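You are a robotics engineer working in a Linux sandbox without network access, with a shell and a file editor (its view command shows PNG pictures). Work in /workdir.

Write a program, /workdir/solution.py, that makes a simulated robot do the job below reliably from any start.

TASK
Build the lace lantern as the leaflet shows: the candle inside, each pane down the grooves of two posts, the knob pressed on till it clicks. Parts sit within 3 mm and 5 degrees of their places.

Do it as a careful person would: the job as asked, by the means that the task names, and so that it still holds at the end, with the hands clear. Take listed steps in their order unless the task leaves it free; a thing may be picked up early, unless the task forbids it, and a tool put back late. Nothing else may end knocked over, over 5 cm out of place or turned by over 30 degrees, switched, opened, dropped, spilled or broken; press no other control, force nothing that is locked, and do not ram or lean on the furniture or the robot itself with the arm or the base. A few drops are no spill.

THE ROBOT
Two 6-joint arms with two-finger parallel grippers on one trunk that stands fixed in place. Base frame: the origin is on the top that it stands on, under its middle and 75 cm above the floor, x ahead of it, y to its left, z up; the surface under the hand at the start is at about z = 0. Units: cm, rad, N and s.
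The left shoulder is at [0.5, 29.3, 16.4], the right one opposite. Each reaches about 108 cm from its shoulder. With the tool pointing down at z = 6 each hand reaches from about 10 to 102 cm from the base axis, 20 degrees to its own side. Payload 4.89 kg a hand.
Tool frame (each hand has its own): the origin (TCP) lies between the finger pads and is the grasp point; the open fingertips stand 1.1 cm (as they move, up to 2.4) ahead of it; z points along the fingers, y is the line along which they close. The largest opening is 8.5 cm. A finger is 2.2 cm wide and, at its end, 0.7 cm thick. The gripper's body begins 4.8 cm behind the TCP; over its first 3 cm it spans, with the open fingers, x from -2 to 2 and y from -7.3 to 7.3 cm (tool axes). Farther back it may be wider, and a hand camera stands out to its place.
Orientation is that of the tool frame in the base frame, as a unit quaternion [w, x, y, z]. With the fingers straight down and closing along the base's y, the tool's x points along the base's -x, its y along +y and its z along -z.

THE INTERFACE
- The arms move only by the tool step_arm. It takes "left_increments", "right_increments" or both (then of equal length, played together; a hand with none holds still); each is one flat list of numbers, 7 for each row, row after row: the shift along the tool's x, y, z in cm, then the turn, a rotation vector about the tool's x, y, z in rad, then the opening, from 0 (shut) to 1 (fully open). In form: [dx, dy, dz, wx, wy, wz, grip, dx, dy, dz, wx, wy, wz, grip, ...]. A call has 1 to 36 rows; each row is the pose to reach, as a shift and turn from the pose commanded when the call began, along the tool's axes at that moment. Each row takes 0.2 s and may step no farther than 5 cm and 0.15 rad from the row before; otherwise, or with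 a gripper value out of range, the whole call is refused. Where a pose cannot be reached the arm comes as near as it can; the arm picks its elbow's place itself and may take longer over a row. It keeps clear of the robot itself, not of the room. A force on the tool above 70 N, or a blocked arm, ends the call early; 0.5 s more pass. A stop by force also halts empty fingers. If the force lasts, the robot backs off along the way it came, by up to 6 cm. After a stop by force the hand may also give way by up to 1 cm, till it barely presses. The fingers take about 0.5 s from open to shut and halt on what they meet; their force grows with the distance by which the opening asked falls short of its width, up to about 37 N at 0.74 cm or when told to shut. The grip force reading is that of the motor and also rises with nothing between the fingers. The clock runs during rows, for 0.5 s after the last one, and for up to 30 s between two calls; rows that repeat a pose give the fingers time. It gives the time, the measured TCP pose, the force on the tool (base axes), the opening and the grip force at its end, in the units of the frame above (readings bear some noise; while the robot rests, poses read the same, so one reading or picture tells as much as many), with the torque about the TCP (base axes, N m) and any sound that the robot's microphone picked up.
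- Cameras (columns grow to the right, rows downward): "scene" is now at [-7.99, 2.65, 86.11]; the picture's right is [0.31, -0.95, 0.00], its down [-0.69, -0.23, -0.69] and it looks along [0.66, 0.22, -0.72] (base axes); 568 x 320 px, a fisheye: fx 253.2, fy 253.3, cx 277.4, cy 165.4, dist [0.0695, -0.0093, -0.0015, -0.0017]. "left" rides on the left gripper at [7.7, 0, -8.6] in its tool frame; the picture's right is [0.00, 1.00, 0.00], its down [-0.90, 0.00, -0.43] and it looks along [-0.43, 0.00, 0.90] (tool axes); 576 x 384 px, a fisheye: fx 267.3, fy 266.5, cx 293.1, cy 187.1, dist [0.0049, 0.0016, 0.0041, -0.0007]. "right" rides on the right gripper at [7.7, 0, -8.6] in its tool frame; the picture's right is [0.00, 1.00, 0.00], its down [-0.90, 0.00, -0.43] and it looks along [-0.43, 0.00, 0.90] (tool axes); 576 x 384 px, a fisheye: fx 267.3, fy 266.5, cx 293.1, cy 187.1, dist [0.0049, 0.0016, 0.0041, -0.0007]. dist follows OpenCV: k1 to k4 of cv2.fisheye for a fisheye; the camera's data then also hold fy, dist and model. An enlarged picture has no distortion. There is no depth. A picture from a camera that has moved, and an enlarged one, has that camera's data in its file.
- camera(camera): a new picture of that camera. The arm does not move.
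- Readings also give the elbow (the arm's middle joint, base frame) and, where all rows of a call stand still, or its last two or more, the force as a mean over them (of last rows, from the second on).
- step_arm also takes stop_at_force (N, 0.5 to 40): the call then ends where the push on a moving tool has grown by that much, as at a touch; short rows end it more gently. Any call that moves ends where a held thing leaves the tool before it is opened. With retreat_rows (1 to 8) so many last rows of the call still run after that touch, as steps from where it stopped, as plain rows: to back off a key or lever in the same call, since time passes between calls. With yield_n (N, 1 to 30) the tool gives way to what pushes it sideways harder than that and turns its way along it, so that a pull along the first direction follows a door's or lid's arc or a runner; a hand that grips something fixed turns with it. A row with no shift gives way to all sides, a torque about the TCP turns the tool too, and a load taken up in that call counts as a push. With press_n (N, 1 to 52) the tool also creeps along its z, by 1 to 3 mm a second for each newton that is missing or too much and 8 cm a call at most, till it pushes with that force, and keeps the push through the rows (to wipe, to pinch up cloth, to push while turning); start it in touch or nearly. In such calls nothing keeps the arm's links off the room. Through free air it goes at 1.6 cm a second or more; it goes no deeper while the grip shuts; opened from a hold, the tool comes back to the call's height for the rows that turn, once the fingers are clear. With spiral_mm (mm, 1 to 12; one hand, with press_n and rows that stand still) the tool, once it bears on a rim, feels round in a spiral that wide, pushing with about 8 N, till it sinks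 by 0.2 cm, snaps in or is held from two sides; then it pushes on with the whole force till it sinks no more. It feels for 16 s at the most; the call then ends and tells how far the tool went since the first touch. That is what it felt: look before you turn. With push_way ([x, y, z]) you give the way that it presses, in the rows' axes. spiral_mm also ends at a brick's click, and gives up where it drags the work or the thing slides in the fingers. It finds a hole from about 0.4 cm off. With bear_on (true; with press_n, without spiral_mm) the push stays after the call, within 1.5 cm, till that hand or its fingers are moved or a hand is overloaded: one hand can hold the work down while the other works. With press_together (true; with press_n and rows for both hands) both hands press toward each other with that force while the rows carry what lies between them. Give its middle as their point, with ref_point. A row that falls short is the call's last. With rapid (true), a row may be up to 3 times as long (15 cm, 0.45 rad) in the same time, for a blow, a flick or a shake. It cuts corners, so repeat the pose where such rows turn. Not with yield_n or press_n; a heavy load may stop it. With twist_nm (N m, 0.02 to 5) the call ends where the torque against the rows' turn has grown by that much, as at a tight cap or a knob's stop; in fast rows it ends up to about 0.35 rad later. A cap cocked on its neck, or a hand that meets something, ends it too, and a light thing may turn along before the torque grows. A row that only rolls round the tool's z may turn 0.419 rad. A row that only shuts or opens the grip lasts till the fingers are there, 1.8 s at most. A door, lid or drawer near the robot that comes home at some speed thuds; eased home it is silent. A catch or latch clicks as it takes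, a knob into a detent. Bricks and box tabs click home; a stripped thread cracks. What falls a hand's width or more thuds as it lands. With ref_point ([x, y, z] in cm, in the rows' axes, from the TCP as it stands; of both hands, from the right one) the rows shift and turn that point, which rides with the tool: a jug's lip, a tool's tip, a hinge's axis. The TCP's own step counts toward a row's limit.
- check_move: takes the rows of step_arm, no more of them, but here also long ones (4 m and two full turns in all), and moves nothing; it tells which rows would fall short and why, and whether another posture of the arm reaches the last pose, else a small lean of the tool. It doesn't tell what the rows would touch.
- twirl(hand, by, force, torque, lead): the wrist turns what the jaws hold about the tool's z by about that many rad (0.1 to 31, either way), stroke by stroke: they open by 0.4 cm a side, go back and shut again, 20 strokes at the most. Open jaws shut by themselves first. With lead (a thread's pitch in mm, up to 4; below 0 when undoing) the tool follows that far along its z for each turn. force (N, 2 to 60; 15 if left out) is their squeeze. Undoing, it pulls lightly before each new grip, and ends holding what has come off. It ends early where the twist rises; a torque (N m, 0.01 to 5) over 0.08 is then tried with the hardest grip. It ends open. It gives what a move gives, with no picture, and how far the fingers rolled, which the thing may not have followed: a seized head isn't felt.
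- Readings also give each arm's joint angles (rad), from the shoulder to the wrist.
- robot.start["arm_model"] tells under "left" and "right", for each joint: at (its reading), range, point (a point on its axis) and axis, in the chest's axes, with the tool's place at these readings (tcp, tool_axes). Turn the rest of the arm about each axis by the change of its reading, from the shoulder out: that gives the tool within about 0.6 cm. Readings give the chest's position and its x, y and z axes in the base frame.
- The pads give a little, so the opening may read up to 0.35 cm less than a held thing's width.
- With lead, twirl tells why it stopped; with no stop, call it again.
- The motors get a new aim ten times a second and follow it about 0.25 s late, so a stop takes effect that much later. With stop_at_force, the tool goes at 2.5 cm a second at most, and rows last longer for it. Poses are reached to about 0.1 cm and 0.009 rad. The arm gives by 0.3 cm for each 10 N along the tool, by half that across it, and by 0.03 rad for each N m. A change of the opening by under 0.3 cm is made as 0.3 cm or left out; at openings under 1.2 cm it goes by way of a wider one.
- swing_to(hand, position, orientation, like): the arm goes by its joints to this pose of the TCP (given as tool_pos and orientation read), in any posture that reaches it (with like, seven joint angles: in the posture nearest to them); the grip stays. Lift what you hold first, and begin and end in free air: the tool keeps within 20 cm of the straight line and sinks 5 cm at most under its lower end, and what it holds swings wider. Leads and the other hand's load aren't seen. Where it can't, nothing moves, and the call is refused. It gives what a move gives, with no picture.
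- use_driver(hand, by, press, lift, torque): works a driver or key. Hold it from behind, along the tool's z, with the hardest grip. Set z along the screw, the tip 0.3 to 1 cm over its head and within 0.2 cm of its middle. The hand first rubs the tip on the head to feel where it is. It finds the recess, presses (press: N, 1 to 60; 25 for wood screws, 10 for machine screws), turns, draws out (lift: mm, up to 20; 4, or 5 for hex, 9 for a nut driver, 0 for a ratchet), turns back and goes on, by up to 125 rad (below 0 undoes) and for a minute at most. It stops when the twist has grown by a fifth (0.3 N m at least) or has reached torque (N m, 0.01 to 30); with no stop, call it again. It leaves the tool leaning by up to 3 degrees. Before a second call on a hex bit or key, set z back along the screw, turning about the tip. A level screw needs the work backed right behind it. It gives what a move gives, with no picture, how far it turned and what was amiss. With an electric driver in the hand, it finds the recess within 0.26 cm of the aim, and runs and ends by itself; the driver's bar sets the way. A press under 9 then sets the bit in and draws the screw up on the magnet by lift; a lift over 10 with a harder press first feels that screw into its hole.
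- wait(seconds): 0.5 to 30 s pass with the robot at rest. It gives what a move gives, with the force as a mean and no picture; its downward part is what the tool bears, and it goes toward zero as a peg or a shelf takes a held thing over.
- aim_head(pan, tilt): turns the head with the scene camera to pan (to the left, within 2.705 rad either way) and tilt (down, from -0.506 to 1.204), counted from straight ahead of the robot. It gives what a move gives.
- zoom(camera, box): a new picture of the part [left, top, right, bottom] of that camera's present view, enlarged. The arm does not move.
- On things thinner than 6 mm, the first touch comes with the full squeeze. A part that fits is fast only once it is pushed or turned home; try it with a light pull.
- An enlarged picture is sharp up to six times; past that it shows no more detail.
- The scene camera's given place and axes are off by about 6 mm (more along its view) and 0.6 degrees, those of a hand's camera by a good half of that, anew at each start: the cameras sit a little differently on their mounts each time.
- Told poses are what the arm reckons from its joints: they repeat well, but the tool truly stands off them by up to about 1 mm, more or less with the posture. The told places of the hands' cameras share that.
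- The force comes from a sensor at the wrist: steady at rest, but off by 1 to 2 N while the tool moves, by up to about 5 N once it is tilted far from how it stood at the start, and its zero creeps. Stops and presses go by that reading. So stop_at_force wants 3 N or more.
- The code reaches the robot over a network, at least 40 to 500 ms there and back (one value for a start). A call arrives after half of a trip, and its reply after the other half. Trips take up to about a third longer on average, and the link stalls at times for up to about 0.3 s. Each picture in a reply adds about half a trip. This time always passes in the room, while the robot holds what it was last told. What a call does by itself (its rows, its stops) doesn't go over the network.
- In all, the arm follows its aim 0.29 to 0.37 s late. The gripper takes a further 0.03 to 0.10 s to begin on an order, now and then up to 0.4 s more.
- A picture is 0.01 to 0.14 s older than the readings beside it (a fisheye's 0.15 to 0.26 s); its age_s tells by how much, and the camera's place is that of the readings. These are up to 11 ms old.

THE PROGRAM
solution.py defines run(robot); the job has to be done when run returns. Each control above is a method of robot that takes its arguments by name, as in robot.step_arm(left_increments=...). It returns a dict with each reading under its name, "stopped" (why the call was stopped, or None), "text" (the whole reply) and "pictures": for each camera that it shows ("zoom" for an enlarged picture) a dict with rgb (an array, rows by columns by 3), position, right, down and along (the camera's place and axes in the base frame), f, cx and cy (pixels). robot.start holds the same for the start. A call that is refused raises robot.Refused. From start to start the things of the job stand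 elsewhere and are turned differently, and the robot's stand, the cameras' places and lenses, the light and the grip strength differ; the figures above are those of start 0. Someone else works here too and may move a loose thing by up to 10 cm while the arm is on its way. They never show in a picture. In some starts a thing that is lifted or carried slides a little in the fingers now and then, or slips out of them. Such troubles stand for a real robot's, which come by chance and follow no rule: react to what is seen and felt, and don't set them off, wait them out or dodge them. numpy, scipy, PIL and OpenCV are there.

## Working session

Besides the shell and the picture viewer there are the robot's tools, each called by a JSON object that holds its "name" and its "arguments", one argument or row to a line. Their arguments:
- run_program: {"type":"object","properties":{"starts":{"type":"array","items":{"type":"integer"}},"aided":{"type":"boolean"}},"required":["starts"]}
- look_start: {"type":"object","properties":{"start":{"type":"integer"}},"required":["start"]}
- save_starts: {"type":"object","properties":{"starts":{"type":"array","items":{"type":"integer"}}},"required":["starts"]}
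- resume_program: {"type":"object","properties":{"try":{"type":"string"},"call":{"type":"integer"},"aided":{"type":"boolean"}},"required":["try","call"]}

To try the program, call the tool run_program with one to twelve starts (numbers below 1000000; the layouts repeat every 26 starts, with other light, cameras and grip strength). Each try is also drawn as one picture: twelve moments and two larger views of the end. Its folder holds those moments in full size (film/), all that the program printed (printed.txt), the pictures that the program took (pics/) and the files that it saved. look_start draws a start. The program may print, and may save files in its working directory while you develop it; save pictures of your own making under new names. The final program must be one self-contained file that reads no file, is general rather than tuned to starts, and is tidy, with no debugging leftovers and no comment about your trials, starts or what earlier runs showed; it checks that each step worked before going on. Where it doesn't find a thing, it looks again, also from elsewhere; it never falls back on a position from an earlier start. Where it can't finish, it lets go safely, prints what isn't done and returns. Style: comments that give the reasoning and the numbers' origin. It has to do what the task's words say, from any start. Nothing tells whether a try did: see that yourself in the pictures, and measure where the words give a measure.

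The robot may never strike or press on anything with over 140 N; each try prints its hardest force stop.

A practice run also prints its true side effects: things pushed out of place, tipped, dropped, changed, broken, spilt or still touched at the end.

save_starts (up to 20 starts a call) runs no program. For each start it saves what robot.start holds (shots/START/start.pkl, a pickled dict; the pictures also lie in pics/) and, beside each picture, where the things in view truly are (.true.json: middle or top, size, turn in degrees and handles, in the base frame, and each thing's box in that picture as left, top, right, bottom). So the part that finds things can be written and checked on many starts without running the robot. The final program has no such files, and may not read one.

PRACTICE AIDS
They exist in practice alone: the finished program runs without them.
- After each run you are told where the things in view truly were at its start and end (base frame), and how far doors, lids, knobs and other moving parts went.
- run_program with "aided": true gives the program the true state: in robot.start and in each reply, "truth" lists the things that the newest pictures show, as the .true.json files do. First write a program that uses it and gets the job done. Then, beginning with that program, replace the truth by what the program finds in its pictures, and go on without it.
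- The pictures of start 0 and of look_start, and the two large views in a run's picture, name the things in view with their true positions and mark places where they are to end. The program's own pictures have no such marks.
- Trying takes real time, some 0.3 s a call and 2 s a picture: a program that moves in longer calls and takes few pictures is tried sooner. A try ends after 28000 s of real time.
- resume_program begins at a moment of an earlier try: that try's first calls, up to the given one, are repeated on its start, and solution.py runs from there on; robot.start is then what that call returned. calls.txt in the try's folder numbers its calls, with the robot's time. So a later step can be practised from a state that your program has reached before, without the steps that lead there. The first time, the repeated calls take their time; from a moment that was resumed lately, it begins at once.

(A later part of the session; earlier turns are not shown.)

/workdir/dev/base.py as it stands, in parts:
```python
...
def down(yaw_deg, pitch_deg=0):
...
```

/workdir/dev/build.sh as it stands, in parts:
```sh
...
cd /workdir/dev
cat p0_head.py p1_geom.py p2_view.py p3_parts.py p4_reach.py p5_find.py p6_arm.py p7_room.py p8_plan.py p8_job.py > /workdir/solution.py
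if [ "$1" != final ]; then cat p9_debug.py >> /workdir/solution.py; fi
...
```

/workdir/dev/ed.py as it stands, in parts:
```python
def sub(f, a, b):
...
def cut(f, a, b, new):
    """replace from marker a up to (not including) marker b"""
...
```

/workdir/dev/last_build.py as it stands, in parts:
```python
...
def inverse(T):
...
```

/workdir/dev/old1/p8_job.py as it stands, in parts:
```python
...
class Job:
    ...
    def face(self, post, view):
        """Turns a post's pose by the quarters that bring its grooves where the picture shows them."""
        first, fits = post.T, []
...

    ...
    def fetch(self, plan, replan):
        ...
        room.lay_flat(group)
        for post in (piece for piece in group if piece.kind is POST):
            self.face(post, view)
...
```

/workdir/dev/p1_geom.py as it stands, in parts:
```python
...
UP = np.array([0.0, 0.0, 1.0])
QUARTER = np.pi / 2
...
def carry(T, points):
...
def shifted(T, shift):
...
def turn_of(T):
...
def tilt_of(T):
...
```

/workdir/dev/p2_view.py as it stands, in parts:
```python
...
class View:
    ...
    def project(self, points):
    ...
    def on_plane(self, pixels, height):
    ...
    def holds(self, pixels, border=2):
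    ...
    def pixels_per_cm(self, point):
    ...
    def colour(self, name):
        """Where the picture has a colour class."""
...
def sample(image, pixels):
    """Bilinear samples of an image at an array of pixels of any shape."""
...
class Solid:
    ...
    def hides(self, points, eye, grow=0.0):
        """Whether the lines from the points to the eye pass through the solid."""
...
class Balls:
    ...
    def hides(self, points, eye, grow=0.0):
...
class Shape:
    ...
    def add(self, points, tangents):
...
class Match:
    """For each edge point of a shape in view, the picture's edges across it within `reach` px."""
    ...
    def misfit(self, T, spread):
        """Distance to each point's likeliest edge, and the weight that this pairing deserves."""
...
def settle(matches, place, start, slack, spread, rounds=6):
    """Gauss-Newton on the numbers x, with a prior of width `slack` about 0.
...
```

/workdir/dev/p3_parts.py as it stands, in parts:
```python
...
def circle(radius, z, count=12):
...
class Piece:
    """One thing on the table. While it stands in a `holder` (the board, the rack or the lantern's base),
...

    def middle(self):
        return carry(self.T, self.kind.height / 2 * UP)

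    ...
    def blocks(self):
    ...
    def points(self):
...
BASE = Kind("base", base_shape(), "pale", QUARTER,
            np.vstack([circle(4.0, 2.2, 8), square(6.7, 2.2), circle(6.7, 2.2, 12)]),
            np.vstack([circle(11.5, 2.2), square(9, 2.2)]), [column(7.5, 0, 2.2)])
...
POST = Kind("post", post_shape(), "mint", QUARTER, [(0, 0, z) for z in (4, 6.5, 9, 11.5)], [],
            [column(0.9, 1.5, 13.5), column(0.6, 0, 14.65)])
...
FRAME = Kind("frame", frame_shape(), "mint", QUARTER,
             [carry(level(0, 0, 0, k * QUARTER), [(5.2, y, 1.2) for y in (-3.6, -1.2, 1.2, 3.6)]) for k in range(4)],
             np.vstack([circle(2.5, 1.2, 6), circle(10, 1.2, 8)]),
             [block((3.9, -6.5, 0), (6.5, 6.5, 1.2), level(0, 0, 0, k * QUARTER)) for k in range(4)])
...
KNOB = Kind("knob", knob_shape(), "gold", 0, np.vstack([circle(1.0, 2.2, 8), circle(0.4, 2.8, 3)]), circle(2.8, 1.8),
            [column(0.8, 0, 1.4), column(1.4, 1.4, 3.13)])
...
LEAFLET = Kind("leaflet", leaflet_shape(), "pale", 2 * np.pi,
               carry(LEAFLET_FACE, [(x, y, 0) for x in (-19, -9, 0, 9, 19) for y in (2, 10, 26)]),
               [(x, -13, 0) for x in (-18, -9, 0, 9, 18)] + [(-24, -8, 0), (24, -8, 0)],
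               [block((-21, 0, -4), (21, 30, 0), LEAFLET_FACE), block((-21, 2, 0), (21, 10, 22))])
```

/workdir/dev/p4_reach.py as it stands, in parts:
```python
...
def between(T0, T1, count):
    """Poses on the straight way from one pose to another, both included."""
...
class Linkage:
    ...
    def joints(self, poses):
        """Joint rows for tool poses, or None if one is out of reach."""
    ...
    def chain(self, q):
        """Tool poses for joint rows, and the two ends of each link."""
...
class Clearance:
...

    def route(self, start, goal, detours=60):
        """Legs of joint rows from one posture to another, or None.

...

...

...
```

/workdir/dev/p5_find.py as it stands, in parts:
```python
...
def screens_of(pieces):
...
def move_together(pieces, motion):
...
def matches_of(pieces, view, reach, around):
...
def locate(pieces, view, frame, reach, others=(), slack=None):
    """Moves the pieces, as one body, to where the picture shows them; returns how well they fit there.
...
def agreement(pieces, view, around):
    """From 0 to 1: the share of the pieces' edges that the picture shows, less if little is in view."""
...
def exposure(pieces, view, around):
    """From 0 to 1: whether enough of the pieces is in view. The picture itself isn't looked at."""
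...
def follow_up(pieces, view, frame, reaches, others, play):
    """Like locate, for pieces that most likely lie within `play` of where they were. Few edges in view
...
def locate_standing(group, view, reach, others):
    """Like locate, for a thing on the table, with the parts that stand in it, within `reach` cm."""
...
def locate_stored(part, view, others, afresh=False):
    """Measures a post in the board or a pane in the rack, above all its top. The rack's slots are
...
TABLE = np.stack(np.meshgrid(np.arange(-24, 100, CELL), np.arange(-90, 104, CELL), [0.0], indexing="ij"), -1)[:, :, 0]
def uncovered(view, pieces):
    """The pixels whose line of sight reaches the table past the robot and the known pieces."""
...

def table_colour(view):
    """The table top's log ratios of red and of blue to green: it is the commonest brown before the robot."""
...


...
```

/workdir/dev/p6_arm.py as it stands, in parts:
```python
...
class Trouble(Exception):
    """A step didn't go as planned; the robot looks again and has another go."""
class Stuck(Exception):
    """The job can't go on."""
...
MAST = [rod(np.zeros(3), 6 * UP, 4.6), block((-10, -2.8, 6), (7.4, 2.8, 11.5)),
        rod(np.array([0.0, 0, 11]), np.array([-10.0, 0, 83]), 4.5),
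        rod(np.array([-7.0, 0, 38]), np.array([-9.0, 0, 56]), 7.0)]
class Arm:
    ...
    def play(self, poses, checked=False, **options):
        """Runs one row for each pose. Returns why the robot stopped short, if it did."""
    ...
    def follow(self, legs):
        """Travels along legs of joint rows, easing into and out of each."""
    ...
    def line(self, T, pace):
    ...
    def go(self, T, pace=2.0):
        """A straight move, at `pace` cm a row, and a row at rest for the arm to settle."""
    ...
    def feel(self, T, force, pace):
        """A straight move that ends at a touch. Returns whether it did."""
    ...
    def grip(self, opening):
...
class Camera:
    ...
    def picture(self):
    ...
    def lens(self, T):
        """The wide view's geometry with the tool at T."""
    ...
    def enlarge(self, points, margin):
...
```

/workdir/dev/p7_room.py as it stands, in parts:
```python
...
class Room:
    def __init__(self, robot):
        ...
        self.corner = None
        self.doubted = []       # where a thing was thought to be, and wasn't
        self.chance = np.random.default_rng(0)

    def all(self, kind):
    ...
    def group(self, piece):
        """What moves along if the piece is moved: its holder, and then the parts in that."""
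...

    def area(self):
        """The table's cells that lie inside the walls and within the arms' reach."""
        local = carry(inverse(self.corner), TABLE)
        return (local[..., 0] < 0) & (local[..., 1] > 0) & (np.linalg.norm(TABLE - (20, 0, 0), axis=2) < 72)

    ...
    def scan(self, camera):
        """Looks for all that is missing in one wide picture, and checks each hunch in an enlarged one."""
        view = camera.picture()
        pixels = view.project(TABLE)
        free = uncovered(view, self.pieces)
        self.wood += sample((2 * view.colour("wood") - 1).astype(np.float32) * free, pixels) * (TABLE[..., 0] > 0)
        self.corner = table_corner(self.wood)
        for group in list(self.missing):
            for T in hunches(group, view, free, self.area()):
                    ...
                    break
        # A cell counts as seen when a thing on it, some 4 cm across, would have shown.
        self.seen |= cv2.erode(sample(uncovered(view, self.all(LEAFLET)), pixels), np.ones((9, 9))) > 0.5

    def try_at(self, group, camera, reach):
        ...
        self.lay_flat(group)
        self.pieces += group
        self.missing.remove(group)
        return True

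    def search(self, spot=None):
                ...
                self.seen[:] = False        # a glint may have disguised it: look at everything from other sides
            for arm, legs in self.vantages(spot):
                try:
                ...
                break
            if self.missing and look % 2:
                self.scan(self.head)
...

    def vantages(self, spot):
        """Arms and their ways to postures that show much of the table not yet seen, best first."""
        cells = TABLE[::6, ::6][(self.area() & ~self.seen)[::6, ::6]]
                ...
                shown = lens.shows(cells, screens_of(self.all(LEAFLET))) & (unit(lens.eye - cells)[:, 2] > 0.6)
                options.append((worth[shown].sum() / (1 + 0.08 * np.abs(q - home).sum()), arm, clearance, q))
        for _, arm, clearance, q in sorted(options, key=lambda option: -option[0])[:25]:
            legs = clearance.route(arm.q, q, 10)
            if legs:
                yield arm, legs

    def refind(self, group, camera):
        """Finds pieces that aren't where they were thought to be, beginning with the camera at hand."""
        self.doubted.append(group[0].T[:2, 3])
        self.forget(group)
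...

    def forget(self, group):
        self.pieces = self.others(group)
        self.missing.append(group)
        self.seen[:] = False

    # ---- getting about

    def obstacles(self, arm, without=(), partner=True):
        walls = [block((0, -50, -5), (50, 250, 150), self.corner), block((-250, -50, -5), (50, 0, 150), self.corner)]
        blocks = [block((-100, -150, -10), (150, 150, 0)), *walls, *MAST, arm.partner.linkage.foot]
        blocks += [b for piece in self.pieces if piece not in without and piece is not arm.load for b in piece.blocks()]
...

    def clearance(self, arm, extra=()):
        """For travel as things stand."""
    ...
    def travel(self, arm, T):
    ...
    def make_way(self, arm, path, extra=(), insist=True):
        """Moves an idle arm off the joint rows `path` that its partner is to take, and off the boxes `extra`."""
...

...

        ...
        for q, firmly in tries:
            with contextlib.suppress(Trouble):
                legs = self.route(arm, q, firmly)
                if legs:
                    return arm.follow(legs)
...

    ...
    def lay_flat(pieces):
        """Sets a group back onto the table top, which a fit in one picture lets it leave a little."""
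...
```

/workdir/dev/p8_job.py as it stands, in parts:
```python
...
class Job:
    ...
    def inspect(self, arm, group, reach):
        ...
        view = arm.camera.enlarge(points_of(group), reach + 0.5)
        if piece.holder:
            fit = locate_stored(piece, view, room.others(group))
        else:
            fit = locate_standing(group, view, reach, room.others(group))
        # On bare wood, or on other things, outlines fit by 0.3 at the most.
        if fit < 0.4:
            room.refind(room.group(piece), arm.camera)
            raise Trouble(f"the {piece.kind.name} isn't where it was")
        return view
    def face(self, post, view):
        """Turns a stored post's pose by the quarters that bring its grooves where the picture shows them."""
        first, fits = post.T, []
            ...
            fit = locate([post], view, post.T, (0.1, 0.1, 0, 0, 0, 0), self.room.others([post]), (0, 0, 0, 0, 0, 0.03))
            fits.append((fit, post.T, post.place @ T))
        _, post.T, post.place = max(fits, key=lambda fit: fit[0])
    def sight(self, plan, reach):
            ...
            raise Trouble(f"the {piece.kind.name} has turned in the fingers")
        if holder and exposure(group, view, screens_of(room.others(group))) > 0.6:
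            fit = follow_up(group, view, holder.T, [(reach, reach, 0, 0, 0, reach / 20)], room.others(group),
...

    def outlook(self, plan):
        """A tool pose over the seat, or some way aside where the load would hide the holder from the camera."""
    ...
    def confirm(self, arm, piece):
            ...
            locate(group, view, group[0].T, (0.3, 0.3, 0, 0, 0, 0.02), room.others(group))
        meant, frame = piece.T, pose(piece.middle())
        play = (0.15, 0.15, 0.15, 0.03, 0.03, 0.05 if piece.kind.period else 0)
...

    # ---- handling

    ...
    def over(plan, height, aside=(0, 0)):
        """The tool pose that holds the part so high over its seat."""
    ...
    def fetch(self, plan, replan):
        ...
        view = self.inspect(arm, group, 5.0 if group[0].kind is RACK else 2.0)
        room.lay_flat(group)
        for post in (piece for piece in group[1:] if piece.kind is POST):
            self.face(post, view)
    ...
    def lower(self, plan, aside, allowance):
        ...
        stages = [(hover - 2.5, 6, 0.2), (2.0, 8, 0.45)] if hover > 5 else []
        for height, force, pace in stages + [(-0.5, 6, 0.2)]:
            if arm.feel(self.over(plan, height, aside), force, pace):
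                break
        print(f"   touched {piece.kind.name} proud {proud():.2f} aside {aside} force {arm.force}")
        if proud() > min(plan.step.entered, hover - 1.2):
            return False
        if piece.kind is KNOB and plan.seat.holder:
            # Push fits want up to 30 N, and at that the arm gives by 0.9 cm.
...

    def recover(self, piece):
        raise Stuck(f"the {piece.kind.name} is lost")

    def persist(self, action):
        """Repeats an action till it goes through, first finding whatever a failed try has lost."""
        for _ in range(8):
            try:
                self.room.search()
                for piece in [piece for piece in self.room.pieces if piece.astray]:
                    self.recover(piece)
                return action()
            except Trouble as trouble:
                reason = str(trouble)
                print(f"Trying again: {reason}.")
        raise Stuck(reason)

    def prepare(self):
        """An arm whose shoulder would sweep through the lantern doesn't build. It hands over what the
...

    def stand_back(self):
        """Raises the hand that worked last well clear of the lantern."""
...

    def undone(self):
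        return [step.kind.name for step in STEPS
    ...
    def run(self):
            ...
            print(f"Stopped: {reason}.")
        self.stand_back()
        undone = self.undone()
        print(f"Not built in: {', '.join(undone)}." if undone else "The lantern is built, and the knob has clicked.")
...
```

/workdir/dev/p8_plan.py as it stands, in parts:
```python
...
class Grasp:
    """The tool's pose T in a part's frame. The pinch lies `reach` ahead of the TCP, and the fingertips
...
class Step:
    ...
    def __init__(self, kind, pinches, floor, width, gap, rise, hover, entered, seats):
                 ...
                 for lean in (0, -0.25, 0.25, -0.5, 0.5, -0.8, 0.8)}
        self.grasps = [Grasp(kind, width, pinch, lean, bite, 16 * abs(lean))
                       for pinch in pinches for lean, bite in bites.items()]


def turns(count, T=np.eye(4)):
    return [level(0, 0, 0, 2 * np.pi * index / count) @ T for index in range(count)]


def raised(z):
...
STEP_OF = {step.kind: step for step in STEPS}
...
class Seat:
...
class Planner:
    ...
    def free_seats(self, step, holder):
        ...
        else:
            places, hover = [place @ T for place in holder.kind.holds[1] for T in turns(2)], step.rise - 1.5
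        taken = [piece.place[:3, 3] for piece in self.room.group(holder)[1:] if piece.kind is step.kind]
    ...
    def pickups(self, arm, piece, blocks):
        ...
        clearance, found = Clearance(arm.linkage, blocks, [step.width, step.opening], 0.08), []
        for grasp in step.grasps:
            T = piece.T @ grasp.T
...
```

View /workdir/pics/m1.png

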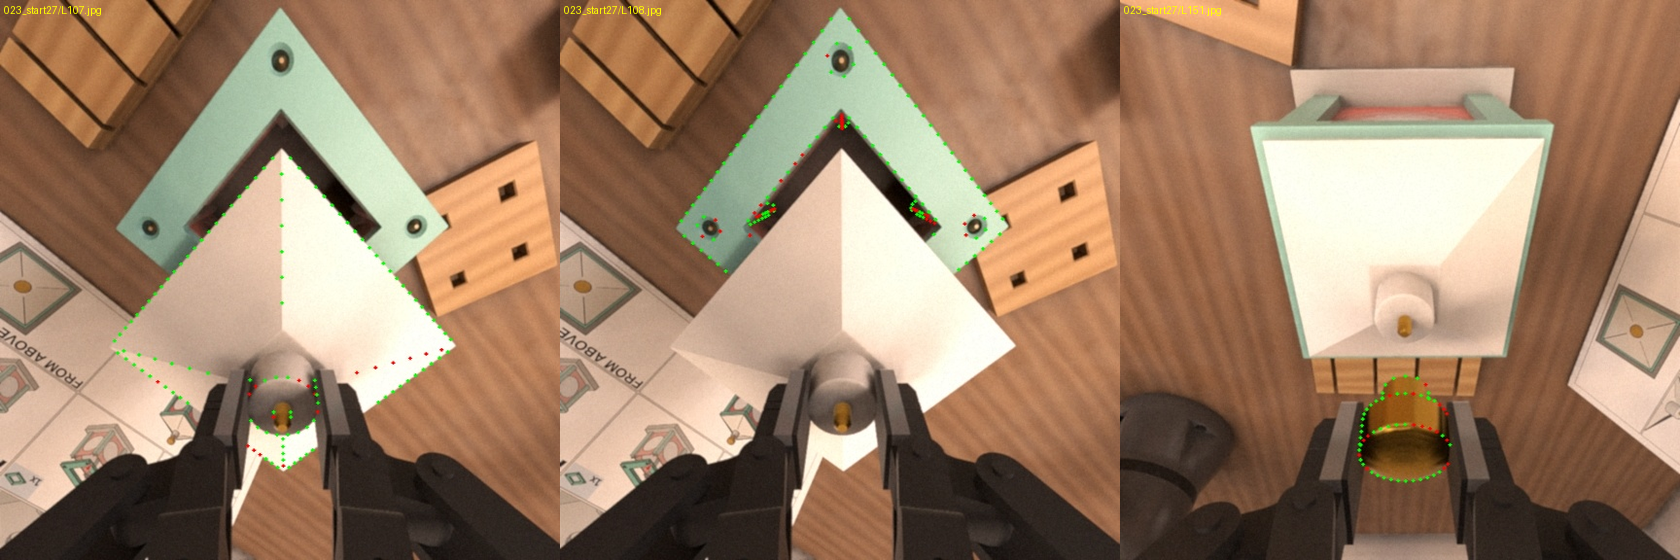

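```bash
cd /workdir/dev; python3 - <<'E'
from ed import *
# ---------------- kinds
sub('p3_parts.py','''    def middle(self):''','''    def stands(self):
        """Whether it stands upright on the table, rather than lying as it fell."""
        return tilt_of(self.T) < 0.05 and self.T[2, 3] < 0.5

    def middle(self):''')
# ---------------- finding
sub('p5_find.py','''def table_colour(view):''','''def unexplained(view, kind, pieces):
    """A vote for each pixel that a part of this kind shows there. The vote is faint where a known piece
    has the same colour or may hide the part, and amid patches much larger than the part."""
    alike = [piece for piece in pieces if piece.kind is LEAFLET or piece.kind.colour == kind.colour and not piece.kind.holds[0]]
    mask = view.colour(kind.colour).astype(np.float32)
    new = mask * uncovered(view, alike)
    wide = cv2.blur(new, (int(5 * np.ptp(kind.points[:, 0]) * view.focal[0] / 40) | 1,) * 2)
    votes = 0.3 * (2 * mask - 1) + 0.7 * (new - (1 - mask) * uncovered(view, pieces)) - wide * new
    return np.pad(cv2.GaussianBlur(votes, (0, 0), 1.0)[1:-1, 1:-1], 1)


def tumbled_hunches(kind, views, votes, spot, allowed, chance):
    """Poses, best first, in which a part that fell near `spot` would explain the colour in all views.

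    Random poses are drawn along the lines of sight to that colour: upright, on the side or upside down.
    The best of each sort are then improved by ever smaller random changes. `allowed` tests positions."""
    middle = kind.height / 2 * UP
    body = chance.uniform(kind.points.min(0), kind.points.max(0), (2000, 3))
    body = body[np.any([solid.hides(body, body[0] + 1e6 * UP) & solid.hides(body, body[0] - 1e6 * UP)
                        for solid in kind.shape.solids], 0)][:70] - middle

    def score(positions, turns):
        world = positions[:, None] + body @ turns.as_matrix().transpose(0, 2, 1)
        seen = sum(sample(image, view.project(world)).mean(1) for view, image in zip(views, votes)) / len(views)
        sunk = np.maximum(-world[..., 2].min(1), 0)
        return seen - 0.5 * sunk - 0.004 * np.linalg.norm(positions[:, :2] - spot, axis=1)

    seeds = np.vstack([view.on_plane(chance.choice(np.argwhere(image > 0.5)[:, ::-1], 4000), kind.height * chance.random(4000) / 2 +
                                     np.maximum(chance.uniform(-16, 16, 4000), 0))
                       for view, image in zip(views, votes) if image.max() > 0.5] + [np.zeros((0, 3))])
    seeds, found = seeds[allowed(seeds)], []
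    for tip in (0, QUARTER, np.pi)[:1 if kind is FRAME else 3] if len(seeds) else ():
        spins = chance.uniform(0, 2 * np.pi, (len(seeds), 2))
        turns = Rotation.from_euler("zyz", np.c_[spins[:, 0].round(9) // QUARTER * QUARTER, np.full(len(seeds), tip), spins[:, 1]])
        best = np.argsort(-score(seeds, turns))[:12]
        positions, turns = seeds[best], turns[best]
        for size in np.geomspace(1, 0.1, 16):
            steps = chance.normal(0, size, (len(best), 40, 6)) * (0.7, 0.7, 0.7, 0.15, 0.15, 0.25)
            steps[:, 0] = 0
            moved = (positions[:, None] + steps[..., :3]).reshape(-1, 3)
            turned = Rotation.from_rotvec(steps[..., 3:].reshape(-1, 3)) * turns[np.repeat(np.arange(len(best)), 40)]
            scores = score(moved, turned).reshape(len(best), 40)
            winners = scores.argmax(1) + 40 * np.arange(len(best))
            positions, turns = moved[winners], turned[winners]
        found += [(value, pose(position, turn) @ pose(-middle))
                  for value, position, turn in zip(scores.max(1), positions, turns.as_rotvec())]
    return [T for value, T in sorted(found, key=lambda entry: -entry[0]) if value > 0.15]


def locate_tumbled(piece, views, others, reach):
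    """Fits all six freedoms of a part, from up to `reach` cm off, to several views. Returns the worst view's fit."""
    first, frame, around = piece.T, pose(piece.middle()), screens_of(others)

    def place(x):
        piece.T = frame @ pose(x[:3], x[3:]) @ inverse(frame) @ first
        return [piece.T] * len(views)

    scale, x = np.mean([view.pixels_per_cm(frame[:3, 3]) for view in views]), np.zeros(6)
    for spread in np.geomspace(max(0.6 * reach * scale, 1.5), np.hypot(0.7, 0.02 * scale), 5):
        place(x)
        matches = [Match(view, piece.kind.shape, piece.T, 2 * spread + 1.5, around) for view in views]
        x, _ = settle(matches, place, x, np.repeat([reach, reach / 2], 3), spread, 3)
    return min(agreement([piece], view, around) for view in views)


def table_colour(view):''')
# ---------------- room
sub('p7_room.py','''        self.doubted = []       # where a thing was thought to be, and wasn't
''','''        self.doubted = []       # where a thing was thought to be, and wasn't
        self.ghost = []         # the boxes of the thing being looked for: it may be there after all
''')
sub('p7_room.py','''        self.pieces = self.others(group)
        self.missing.append(group)
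        self.seen[:] = False
''','''        self.pieces, self.ghost = self.others(group), [b for piece in group for b in piece.blocks()]
        self.missing.append(group)
        self.seen[:] = False
''')
sub('p7_room.py','''        self.pieces += group
        self.missing.remove(group)
''','''        self.pieces, self.ghost = self.pieces + group, []
        self.missing.remove(group)
''')
sub('p7_room.py','''*walls, *MAST, arm.partner.linkage.foot]''','''*walls, *MAST, arm.partner.linkage.foot, *self.ghost]''')
cut('p7_room.py','''            for arm, legs in self.vantages(spot):''','''            if self.missing and look % 2:''','''            with contextlib.suppress(Trouble):
                self.scan(self.new_vantage(spot))
''')
sub('p7_room.py','''    def vantages(self, spot):
        """Arms and their ways to postures that show much of the table not yet seen, best first."""''',
'''    def new_vantage(self, spot, earlier=()):
        """Moves a hand's camera to where it shows much of the table not yet seen, if possible from
        another side than the `earlier` views. Returns that camera."""''')
sub('p7_room.py','''                options.append((worth[shown].sum() / (1 + 0.08 * np.abs(q - home).sum()), arm, clearance, q))''',
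'''                fresh = min([np.linalg.norm((lens.eye - view.eye)[:2]) / 30 for view in earlier] + [1])
                options.append((fresh * worth[shown].sum() / (1 + 0.08 * np.abs(q - home).sum()), arm, clearance, q))''')
sub('p7_room.py','''            if legs:
                yield arm, legs
''','''            if legs:
                with contextlib.suppress(Trouble):
                    arm.follow(legs)
                    return arm.camera
        raise Trouble("no arm can move to look")
''')
sub('p7_room.py','''        # A cell counts as seen when a thing on it, some 4 cm across, would have shown.
        self.seen |= cv2.erode(sample(uncovered(view, self.all(LEAFLET)), pixels), np.ones((9, 9))) > 0.5
''','''        self.mark_seen(view)

    def mark_seen(self, view):
        """A cell counts as seen when a thing on it, some 4 cm across, would have shown."""
        self.seen |= cv2.erode(sample(uncovered(view, self.all(LEAFLET)), view.project(TABLE)), np.ones((9, 9))) > 0.5
''')
sub('p7_room.py','''        pixels = view.project(TABLE)
        free = uncovered(view, self.pieces)
        self.wood += sample((2 * view.colour("wood") - 1).astype(np.float32) * free, pixels) * (TABLE[..., 0] > 0)
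''','''        free = uncovered(view, self.pieces)
        wood = (2 * view.colour("wood") - 1).astype(np.float32) * free
        self.wood += sample(wood, view.project(TABLE)) * (TABLE[..., 0] > 0)
''')
sub('p7_room.py','''    def area(self):
        """The table's cells that lie inside the walls and within the arms' reach."""
        local = carry(inverse(self.corner), TABLE)
        return (local[..., 0] < 0) & (local[..., 1] > 0) & (np.linalg.norm(TABLE - (20, 0, 0), axis=2) < 72)''',
'''    def area(self, points=TABLE):
        """Which points lie inside the walls and within the arms' reach."""
        local = carry(inverse(self.corner), points)
        return (local[..., 0] < 0) & (local[..., 1] > 0) & (np.linalg.norm(points - (20, 0, 0), axis=-1) < 72)''')
sub('p7_room.py','''    # ---- getting about
''','''    def seek(self, piece):
        """Finds a part that may have fallen and lie any way up: by its colour, then by its edges from two sides."""
        kind, others, spot = piece.kind, self.others([piece]), piece.middle()[:2]
        views, votes, close, wrong = [], [], [], []

        def allowed(points):
            apart = [np.linalg.norm(points - middle, axis=1) > 3 for middle in wrong]
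            return np.all([self.area(points), *apart], axis=0)

        self.seen[:] = False
        for _ in range(12):
            camera = self.new_vantage(spot, views[-3:])
            views.append(camera.picture())
            votes.append(unexplained(views[-1], kind, others))
            guesses = tumbled_hunches(kind, views[-3:], votes[-3:], spot, allowed, self.chance)
            if not guesses:
                self.mark_seen(views[-1])
                continue
            guess = Piece(kind, guesses[0])
            spot, self.seen[:] = guess.middle()[:2], False
            close = [view for view in [*close, camera.enlarge(guess.points(), 2.5)]
                     if exposure([guess], view, screens_of(others)) > 0.9]
            fits = []
            for T in guesses if len(close) > 1 else ():
                guess.T = T
                fits.append((locate_tumbled(guess, close[-2:], others, 0.5), guess.T))
            fit, T = max(fits, key=lambda entry: entry[0], default=(0, None))
            print(f"   seek {kind.name} guesses {len(guesses)} close {len(close)} fit {fit:.2f} {_fmt(guesses[0])} {T is not None and _fmt(T)}")
            if fit > 0.45:
                piece.T, piece.holder, piece.astray = T, None, False
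                return
            if len(close) > 3:
                wrong, close = wrong + [Piece(kind, guesses[0]).middle()], []
        raise Stuck(f"can't find the {kind.name} again")

    # ---- getting about
''')
# ---------------- job
cut('p8_job.py','''    def recover(self, piece):''','''    def persist''','''    def recover(self, piece):
        """Finds a part that has left the fingers or doesn't show where it was put. It may lie in a seat all the same."""
        room, step = self.room, STEP_OF[piece.kind]
        for arm in room.arms:
            if np.linalg.norm(arm.T[:3, 3] - piece.middle()) < 15 and not arm.load:
                self.raise_hand(arm)
        piece.holder = None
        room.seek(piece)
        if piece.stands():
            room.lay_flat([piece])
        for holder in (other for other in room.pieces if other.kind is BASE or other.kind.holds[0] is piece.kind):
            for seat in self.planner.free_seats(step, holder):
                # Only a knob that has clicked is fast, so that one is always put on again.
                if piece.lies_at(seat.pose()) and piece.kind is not KNOB:
                    return piece.seat(holder, seat.place)

''')
cut('p8_job.py','''    def stand_back(self):''','''    def undone''','''    def raise_hand(self, arm):
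        """Takes a hand well clear of what is under it."""
        for away in (12 * UP, 7 * UP, -7 * arm.T[:3, 2]):
            T = shifted(arm.aim, away)
            rows = arm.linkage.joints(between(arm.aim, T, 8))
            if rows is not None and self.room.clearance(arm).passes(rows):
                with contextlib.suppress(Trouble):
                    return arm.follow([rows])

''')
sub('p8_job.py','''        self.stand_back()
''','''        if self.planner.last_arm:
            self.raise_hand(self.planner.last_arm)
''')
sub('p4_reach.py','''    def route(self, start''','''    def passes(self, rows):
        """Whether joint rows keep the margins, or at least come no closer to anything than the first row."""
        spare = self.spare(rows)
        return np.all(spare >= np.minimum(spare[0], 0) - 0.1)

    def route(self, start''')
sub('p3_parts.py','''    def middle(self):''','''    def lies_at(self, T):
        """Whether it is within the job's 3 mm and 5 degrees of a pose; a round part may be turned about its axis."""
        off = inverse(T) @ self.T
        turn = np.linalg.norm(turn_of(off)) if self.kind.period else tilt_of(off)
        return np.linalg.norm(self.middle() - carry(T, self.kind.height / 2 * UP)) < 0.3 and turn < np.radians(5)

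    def middle(self):''')
cut('p8_job.py','''        meant, frame = piece.T, pose(piece.middle())''','''    # ---- handling''','''        meant, play = piece.T, (0.15, 0.15, 0.15, 0.03, 0.03, 0.05 if piece.kind.period else 0)
        fit = locate([piece], view, pose(piece.middle()), np.zeros(6), room.others([piece]), play)
        there, piece.T = piece.lies_at(meant), meant
        print(f"   confirm {piece.kind.name} fit {fit:.2f} {there}")
        return fit > 0.35 and there

''')
sub('p8_job.py','''        if piece.holder:
            fit = locate_stored(piece, view, room.others(group))
        else:
            fit = locate_standing(group, view, reach, room.others(group))
        # On bare wood, or on other things, outlines fit by 0.3 at the most.
        if fit < 0.4:
            room.refind(room.group(piece), arm.camera)
            raise''','''        tumbled = not piece.holder and not piece.stands()
        if piece.holder:
            fit = locate_stored(piece, view, room.others(group))
        elif tumbled:
            fit = locate_tumbled(piece, [view], room.others(group), 0.12)
        else:
            fit = locate_standing(group, view, reach, room.others(group))
            room.lay_flat(group)
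        # On bare wood, or on other things, outlines fit by 0.3 at the most.
        if fit < 0.4:
            if tumbled:
                piece.astray = True
            else:
                room.refind(room.group(piece), arm.camera)
            raise''')
sub('p8_job.py','''        room.lay_flat(group)
        for post in (piece for piece in group[1:] if piece.kind is POST):''','''        for post in (piece for piece in group if piece.kind is POST):''')
sub('p8_job.py','''            fits.append((fit, post.T, post.place @ T))''','''            fits.append((fit, post.T, post.place @ T if post.holder else None))''')
sub('p8_job.py','''        """Turns a stored post's pose''','''        """Turns a post's pose''')
cut('p8_job.py','''        if holder and exposure(group''','''    def outlook''','''        shown = exposure(group, view, screens_of(room.others(group))) if holder else 0
        if shown > 0.6:
            before = holder.T
            fit = follow_up(group, view, holder.T, [(reach, reach, 0, 0, 0, reach / 20)], room.others(group),
                            (0.1, 0.1, 0, 0, 0, 0.005))
            if fit < 0.35:
                move_together(group, before @ inverse(holder.T))
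                # Just over the seat, the part and its shadow cover too much for a poor fit to mean anything.
                if shown > 0.9 and reach > 0.5:
                    room.refind(group, arm.camera)
                    raise Trouble(f"the {holder.kind.name} isn't where it was")

''')
sub('p8_job.py','''            if arm.feel(self.over(plan, height, aside), force, pace):
                break
''','''            if arm.feel(self.over(plan, height, aside), force, pace):
                break
        else:
            arm.go(self.over(plan, hover, aside), 0.5)
            raise Trouble(f"nothing bears the {piece.kind.name} where it should stand")
''')
sub('p8_job.py','[(-0.5, 6, 0.2)]','[(-0.8, 6, 0.2)]')
# ---------------- rescue grasps
sub('p8_plan.py','''        self.grasps = [Grasp(kind, width, pinch, lean, bite, 16 * abs(lean))
                       for pinch in pinches for lean, bite in bites.items()]
''','''        self.grasps = [Grasp(kind, width, pinch, lean, bite, 16 * abs(lean))
                       for pinch in pinches for lean, bite in bites.items()]
        # A part on its side is taken with the fingers halfway between its axis and upright, their lowest
        # corner 1.5 mm over the table. Turning the hand about their closing line then stands it up.
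        self.side_grasps = [Grasp(kind, width, pinch, lean, 0.4 + (width / 2 - 0.55 - 0.7 * np.cos(lean)) / abs(np.sin(lean)),
                                  16 * abs(lean - np.copysign(0.8, lean)))
                            for pinch in pinches for lean in (-0.6, 0.6, -0.8, 0.8, -1.0, 1.0)]
''')
sub('p8_plan.py','''        for grasp in step.grasps:''','''        for grasp in step.grasps if tilt_of(piece.T) < 0.9 else step.side_grasps:''')
sub('p8_plan.py','''for T in turns(2)], step.rise - 1.5''','''for T in turns(4 if step.kind is POST else 2)], step.rise - 1.5''')
E
cat >> p9_debug.py <<'E'
# ---- forced drops (practice only)
import os as _os
if _os.path.exists("/workdir/dev/drop.txt"):
    _kinds = open("/workdir/dev/drop.txt").read().split()
    _deliver = Job.deliver; _done = set()
    def _dropping(self, plan):
        name, arm, room = plan.piece.kind.name, plan.arm, self.room
        if name in _kinds and name not in _done and plan.seat.holder:
            _done.add(name); rng = np.random.default_rng(int(abs(arm.T[0, 3] * 1000))); u = rng.random()
            room.make_way(arm.partner, plan.path)
            if u < 0.5:
                legs = room.route(arm, arm.linkage.joints(self.outlook(plan))[0], True)
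                rows = np.vstack(legs); k = int(len(rows) * rng.uniform(0.1, 0.9)) + 1; arm.follow([rows[:k + 1]]); T = arm.linkage.chain(rows[min(k + 2, len(rows) - 1)])[0][0]
            else:
                room.travel(arm, self.outlook(plan)); T = self.over(plan, plan.seat.hover + rng.uniform(0, 2), rng.normal(0, 0.5, 2)); arm.go(T)
            _log(f"DROP {name} u {u:.2f} at {_fmt(plan.piece.T)}")
            arm.load = None; arm.opening = plan.step.opening; arm.play(arm.line(T, 2) + [T] * 3); arm.grip(0.0); plan.piece.astray = True
            raise Trouble(f"the {name} was dropped")
        return _deliver(self, plan)
    Job.deliver = _dropping
_seek = Room.seek
def _sk(self, piece):
    global locate_tumbled
    inner, last = locate_tumbled, []
    def spy(p, views, *a): last[:] = views; return inner(p, views, *a)
    locate_tumbled = spy
    try: _seek(self, piece)
    finally:
        locate_tumbled = inner
        for view in last:
            _S["n"] += 1; im = view.rgb[:, :, ::-1].copy(); (m,) = matches_of([piece], view, 3, screens_of(self.others([piece])))
            for u, w in zip(m.pixels, m.misfit(piece.T, 1.5)[1]): cv2.circle(im, (int(u[0] * 8), int(u[1] * 8)), 10, (0, 255, 0) if w > 0.3 else (0, 0, 255), -1, cv2.LINE_AA, 3)
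            cv2.imwrite(f"L{_S['n']:03d}.jpg", im); _log(f"  sought#{_S['n']}")
Room.seek = _sk
E
./build.sh; python3 t_plan.py 6 25 3
```

```text
2310 /workdir/solution.py
6 l cuL0.50 caL poL poL poL poL paL paL paL paL frL knL0.25 | roof [ 30.1 -59. ] -> right [26.  27.5] lean 0.00 2s
25 lr cuL caR0.50 poR poR poR poR paR paR paR paR frR roR knR 2s
3 l cuL0.25 caL0.25 poL poL poL0.25 poL0.25 paL paL paL0.25 paL0.50 frL roL0.25 knL 1s
```

```bash
cd /workdir/dev; ls; wc -l p*.py; cat build.sh; ls drop.txt resume.txt 2>&1
```

```text
L.sh
base.py
build.sh
cal0.pkl
col1.py
corners.pkl
e1.py
e2.py
e3.py
e4.py
ed.py
fing_fit.pkl
last_build.py
lib.py
meas1.py
meas2.py
meas3.py
meas4.py
meas5.py
meas6.py
mont.py
old1
old2
p0_head.py
p1_geom.py
p2_view.py
p3_parts.py
p4_reach.py
p5_find.py
p6_arm.py
p7_room.py
p8_job.py
p8_plan.py
p9_debug.py
panes.pkl
slides.py
st.py
t_25.py
t_col.py
t_f0.py
t_f1.py
t_f2.py
t_kin.py
t_off.py
t_pane0.py
t_pane1.py
t_pane2.py
t_plan.py
t_seed.py
t_self.py
t_way.py
t_x.py
truth.py
util.py
x_fing.py
x_jam.py
     1 p0_head.py
    67 p1_geom.py
   274 p2_view.py
   254 p3_parts.py
   214 p4_reach.py
   346 p5_find.py
   219 p6_arm.py
   262 p7_room.py
   330 p8_job.py
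   215 p8_plan.py
   128 p9_debug.py
  2310 total
#!/bin/bash
cd /workdir/dev
cat p0_head.py p1_geom.py p2_view.py p3_parts.py p4_reach.py p5_find.py p6_arm.py p7_room.py p8_plan.py p8_job.py > /workdir/solution.py
if [ "$1" != final ]; then cat p9_debug.py >> /workdir/solution.py; fi
python3 -c "import ast;ast.parse(open('/workdir/solution.py').read())"; wc -l /workdir/solution.py
ls: cannot access 'drop.txt': No such file or directory
ls: cannot access 'resume.txt': No such file or directory
```

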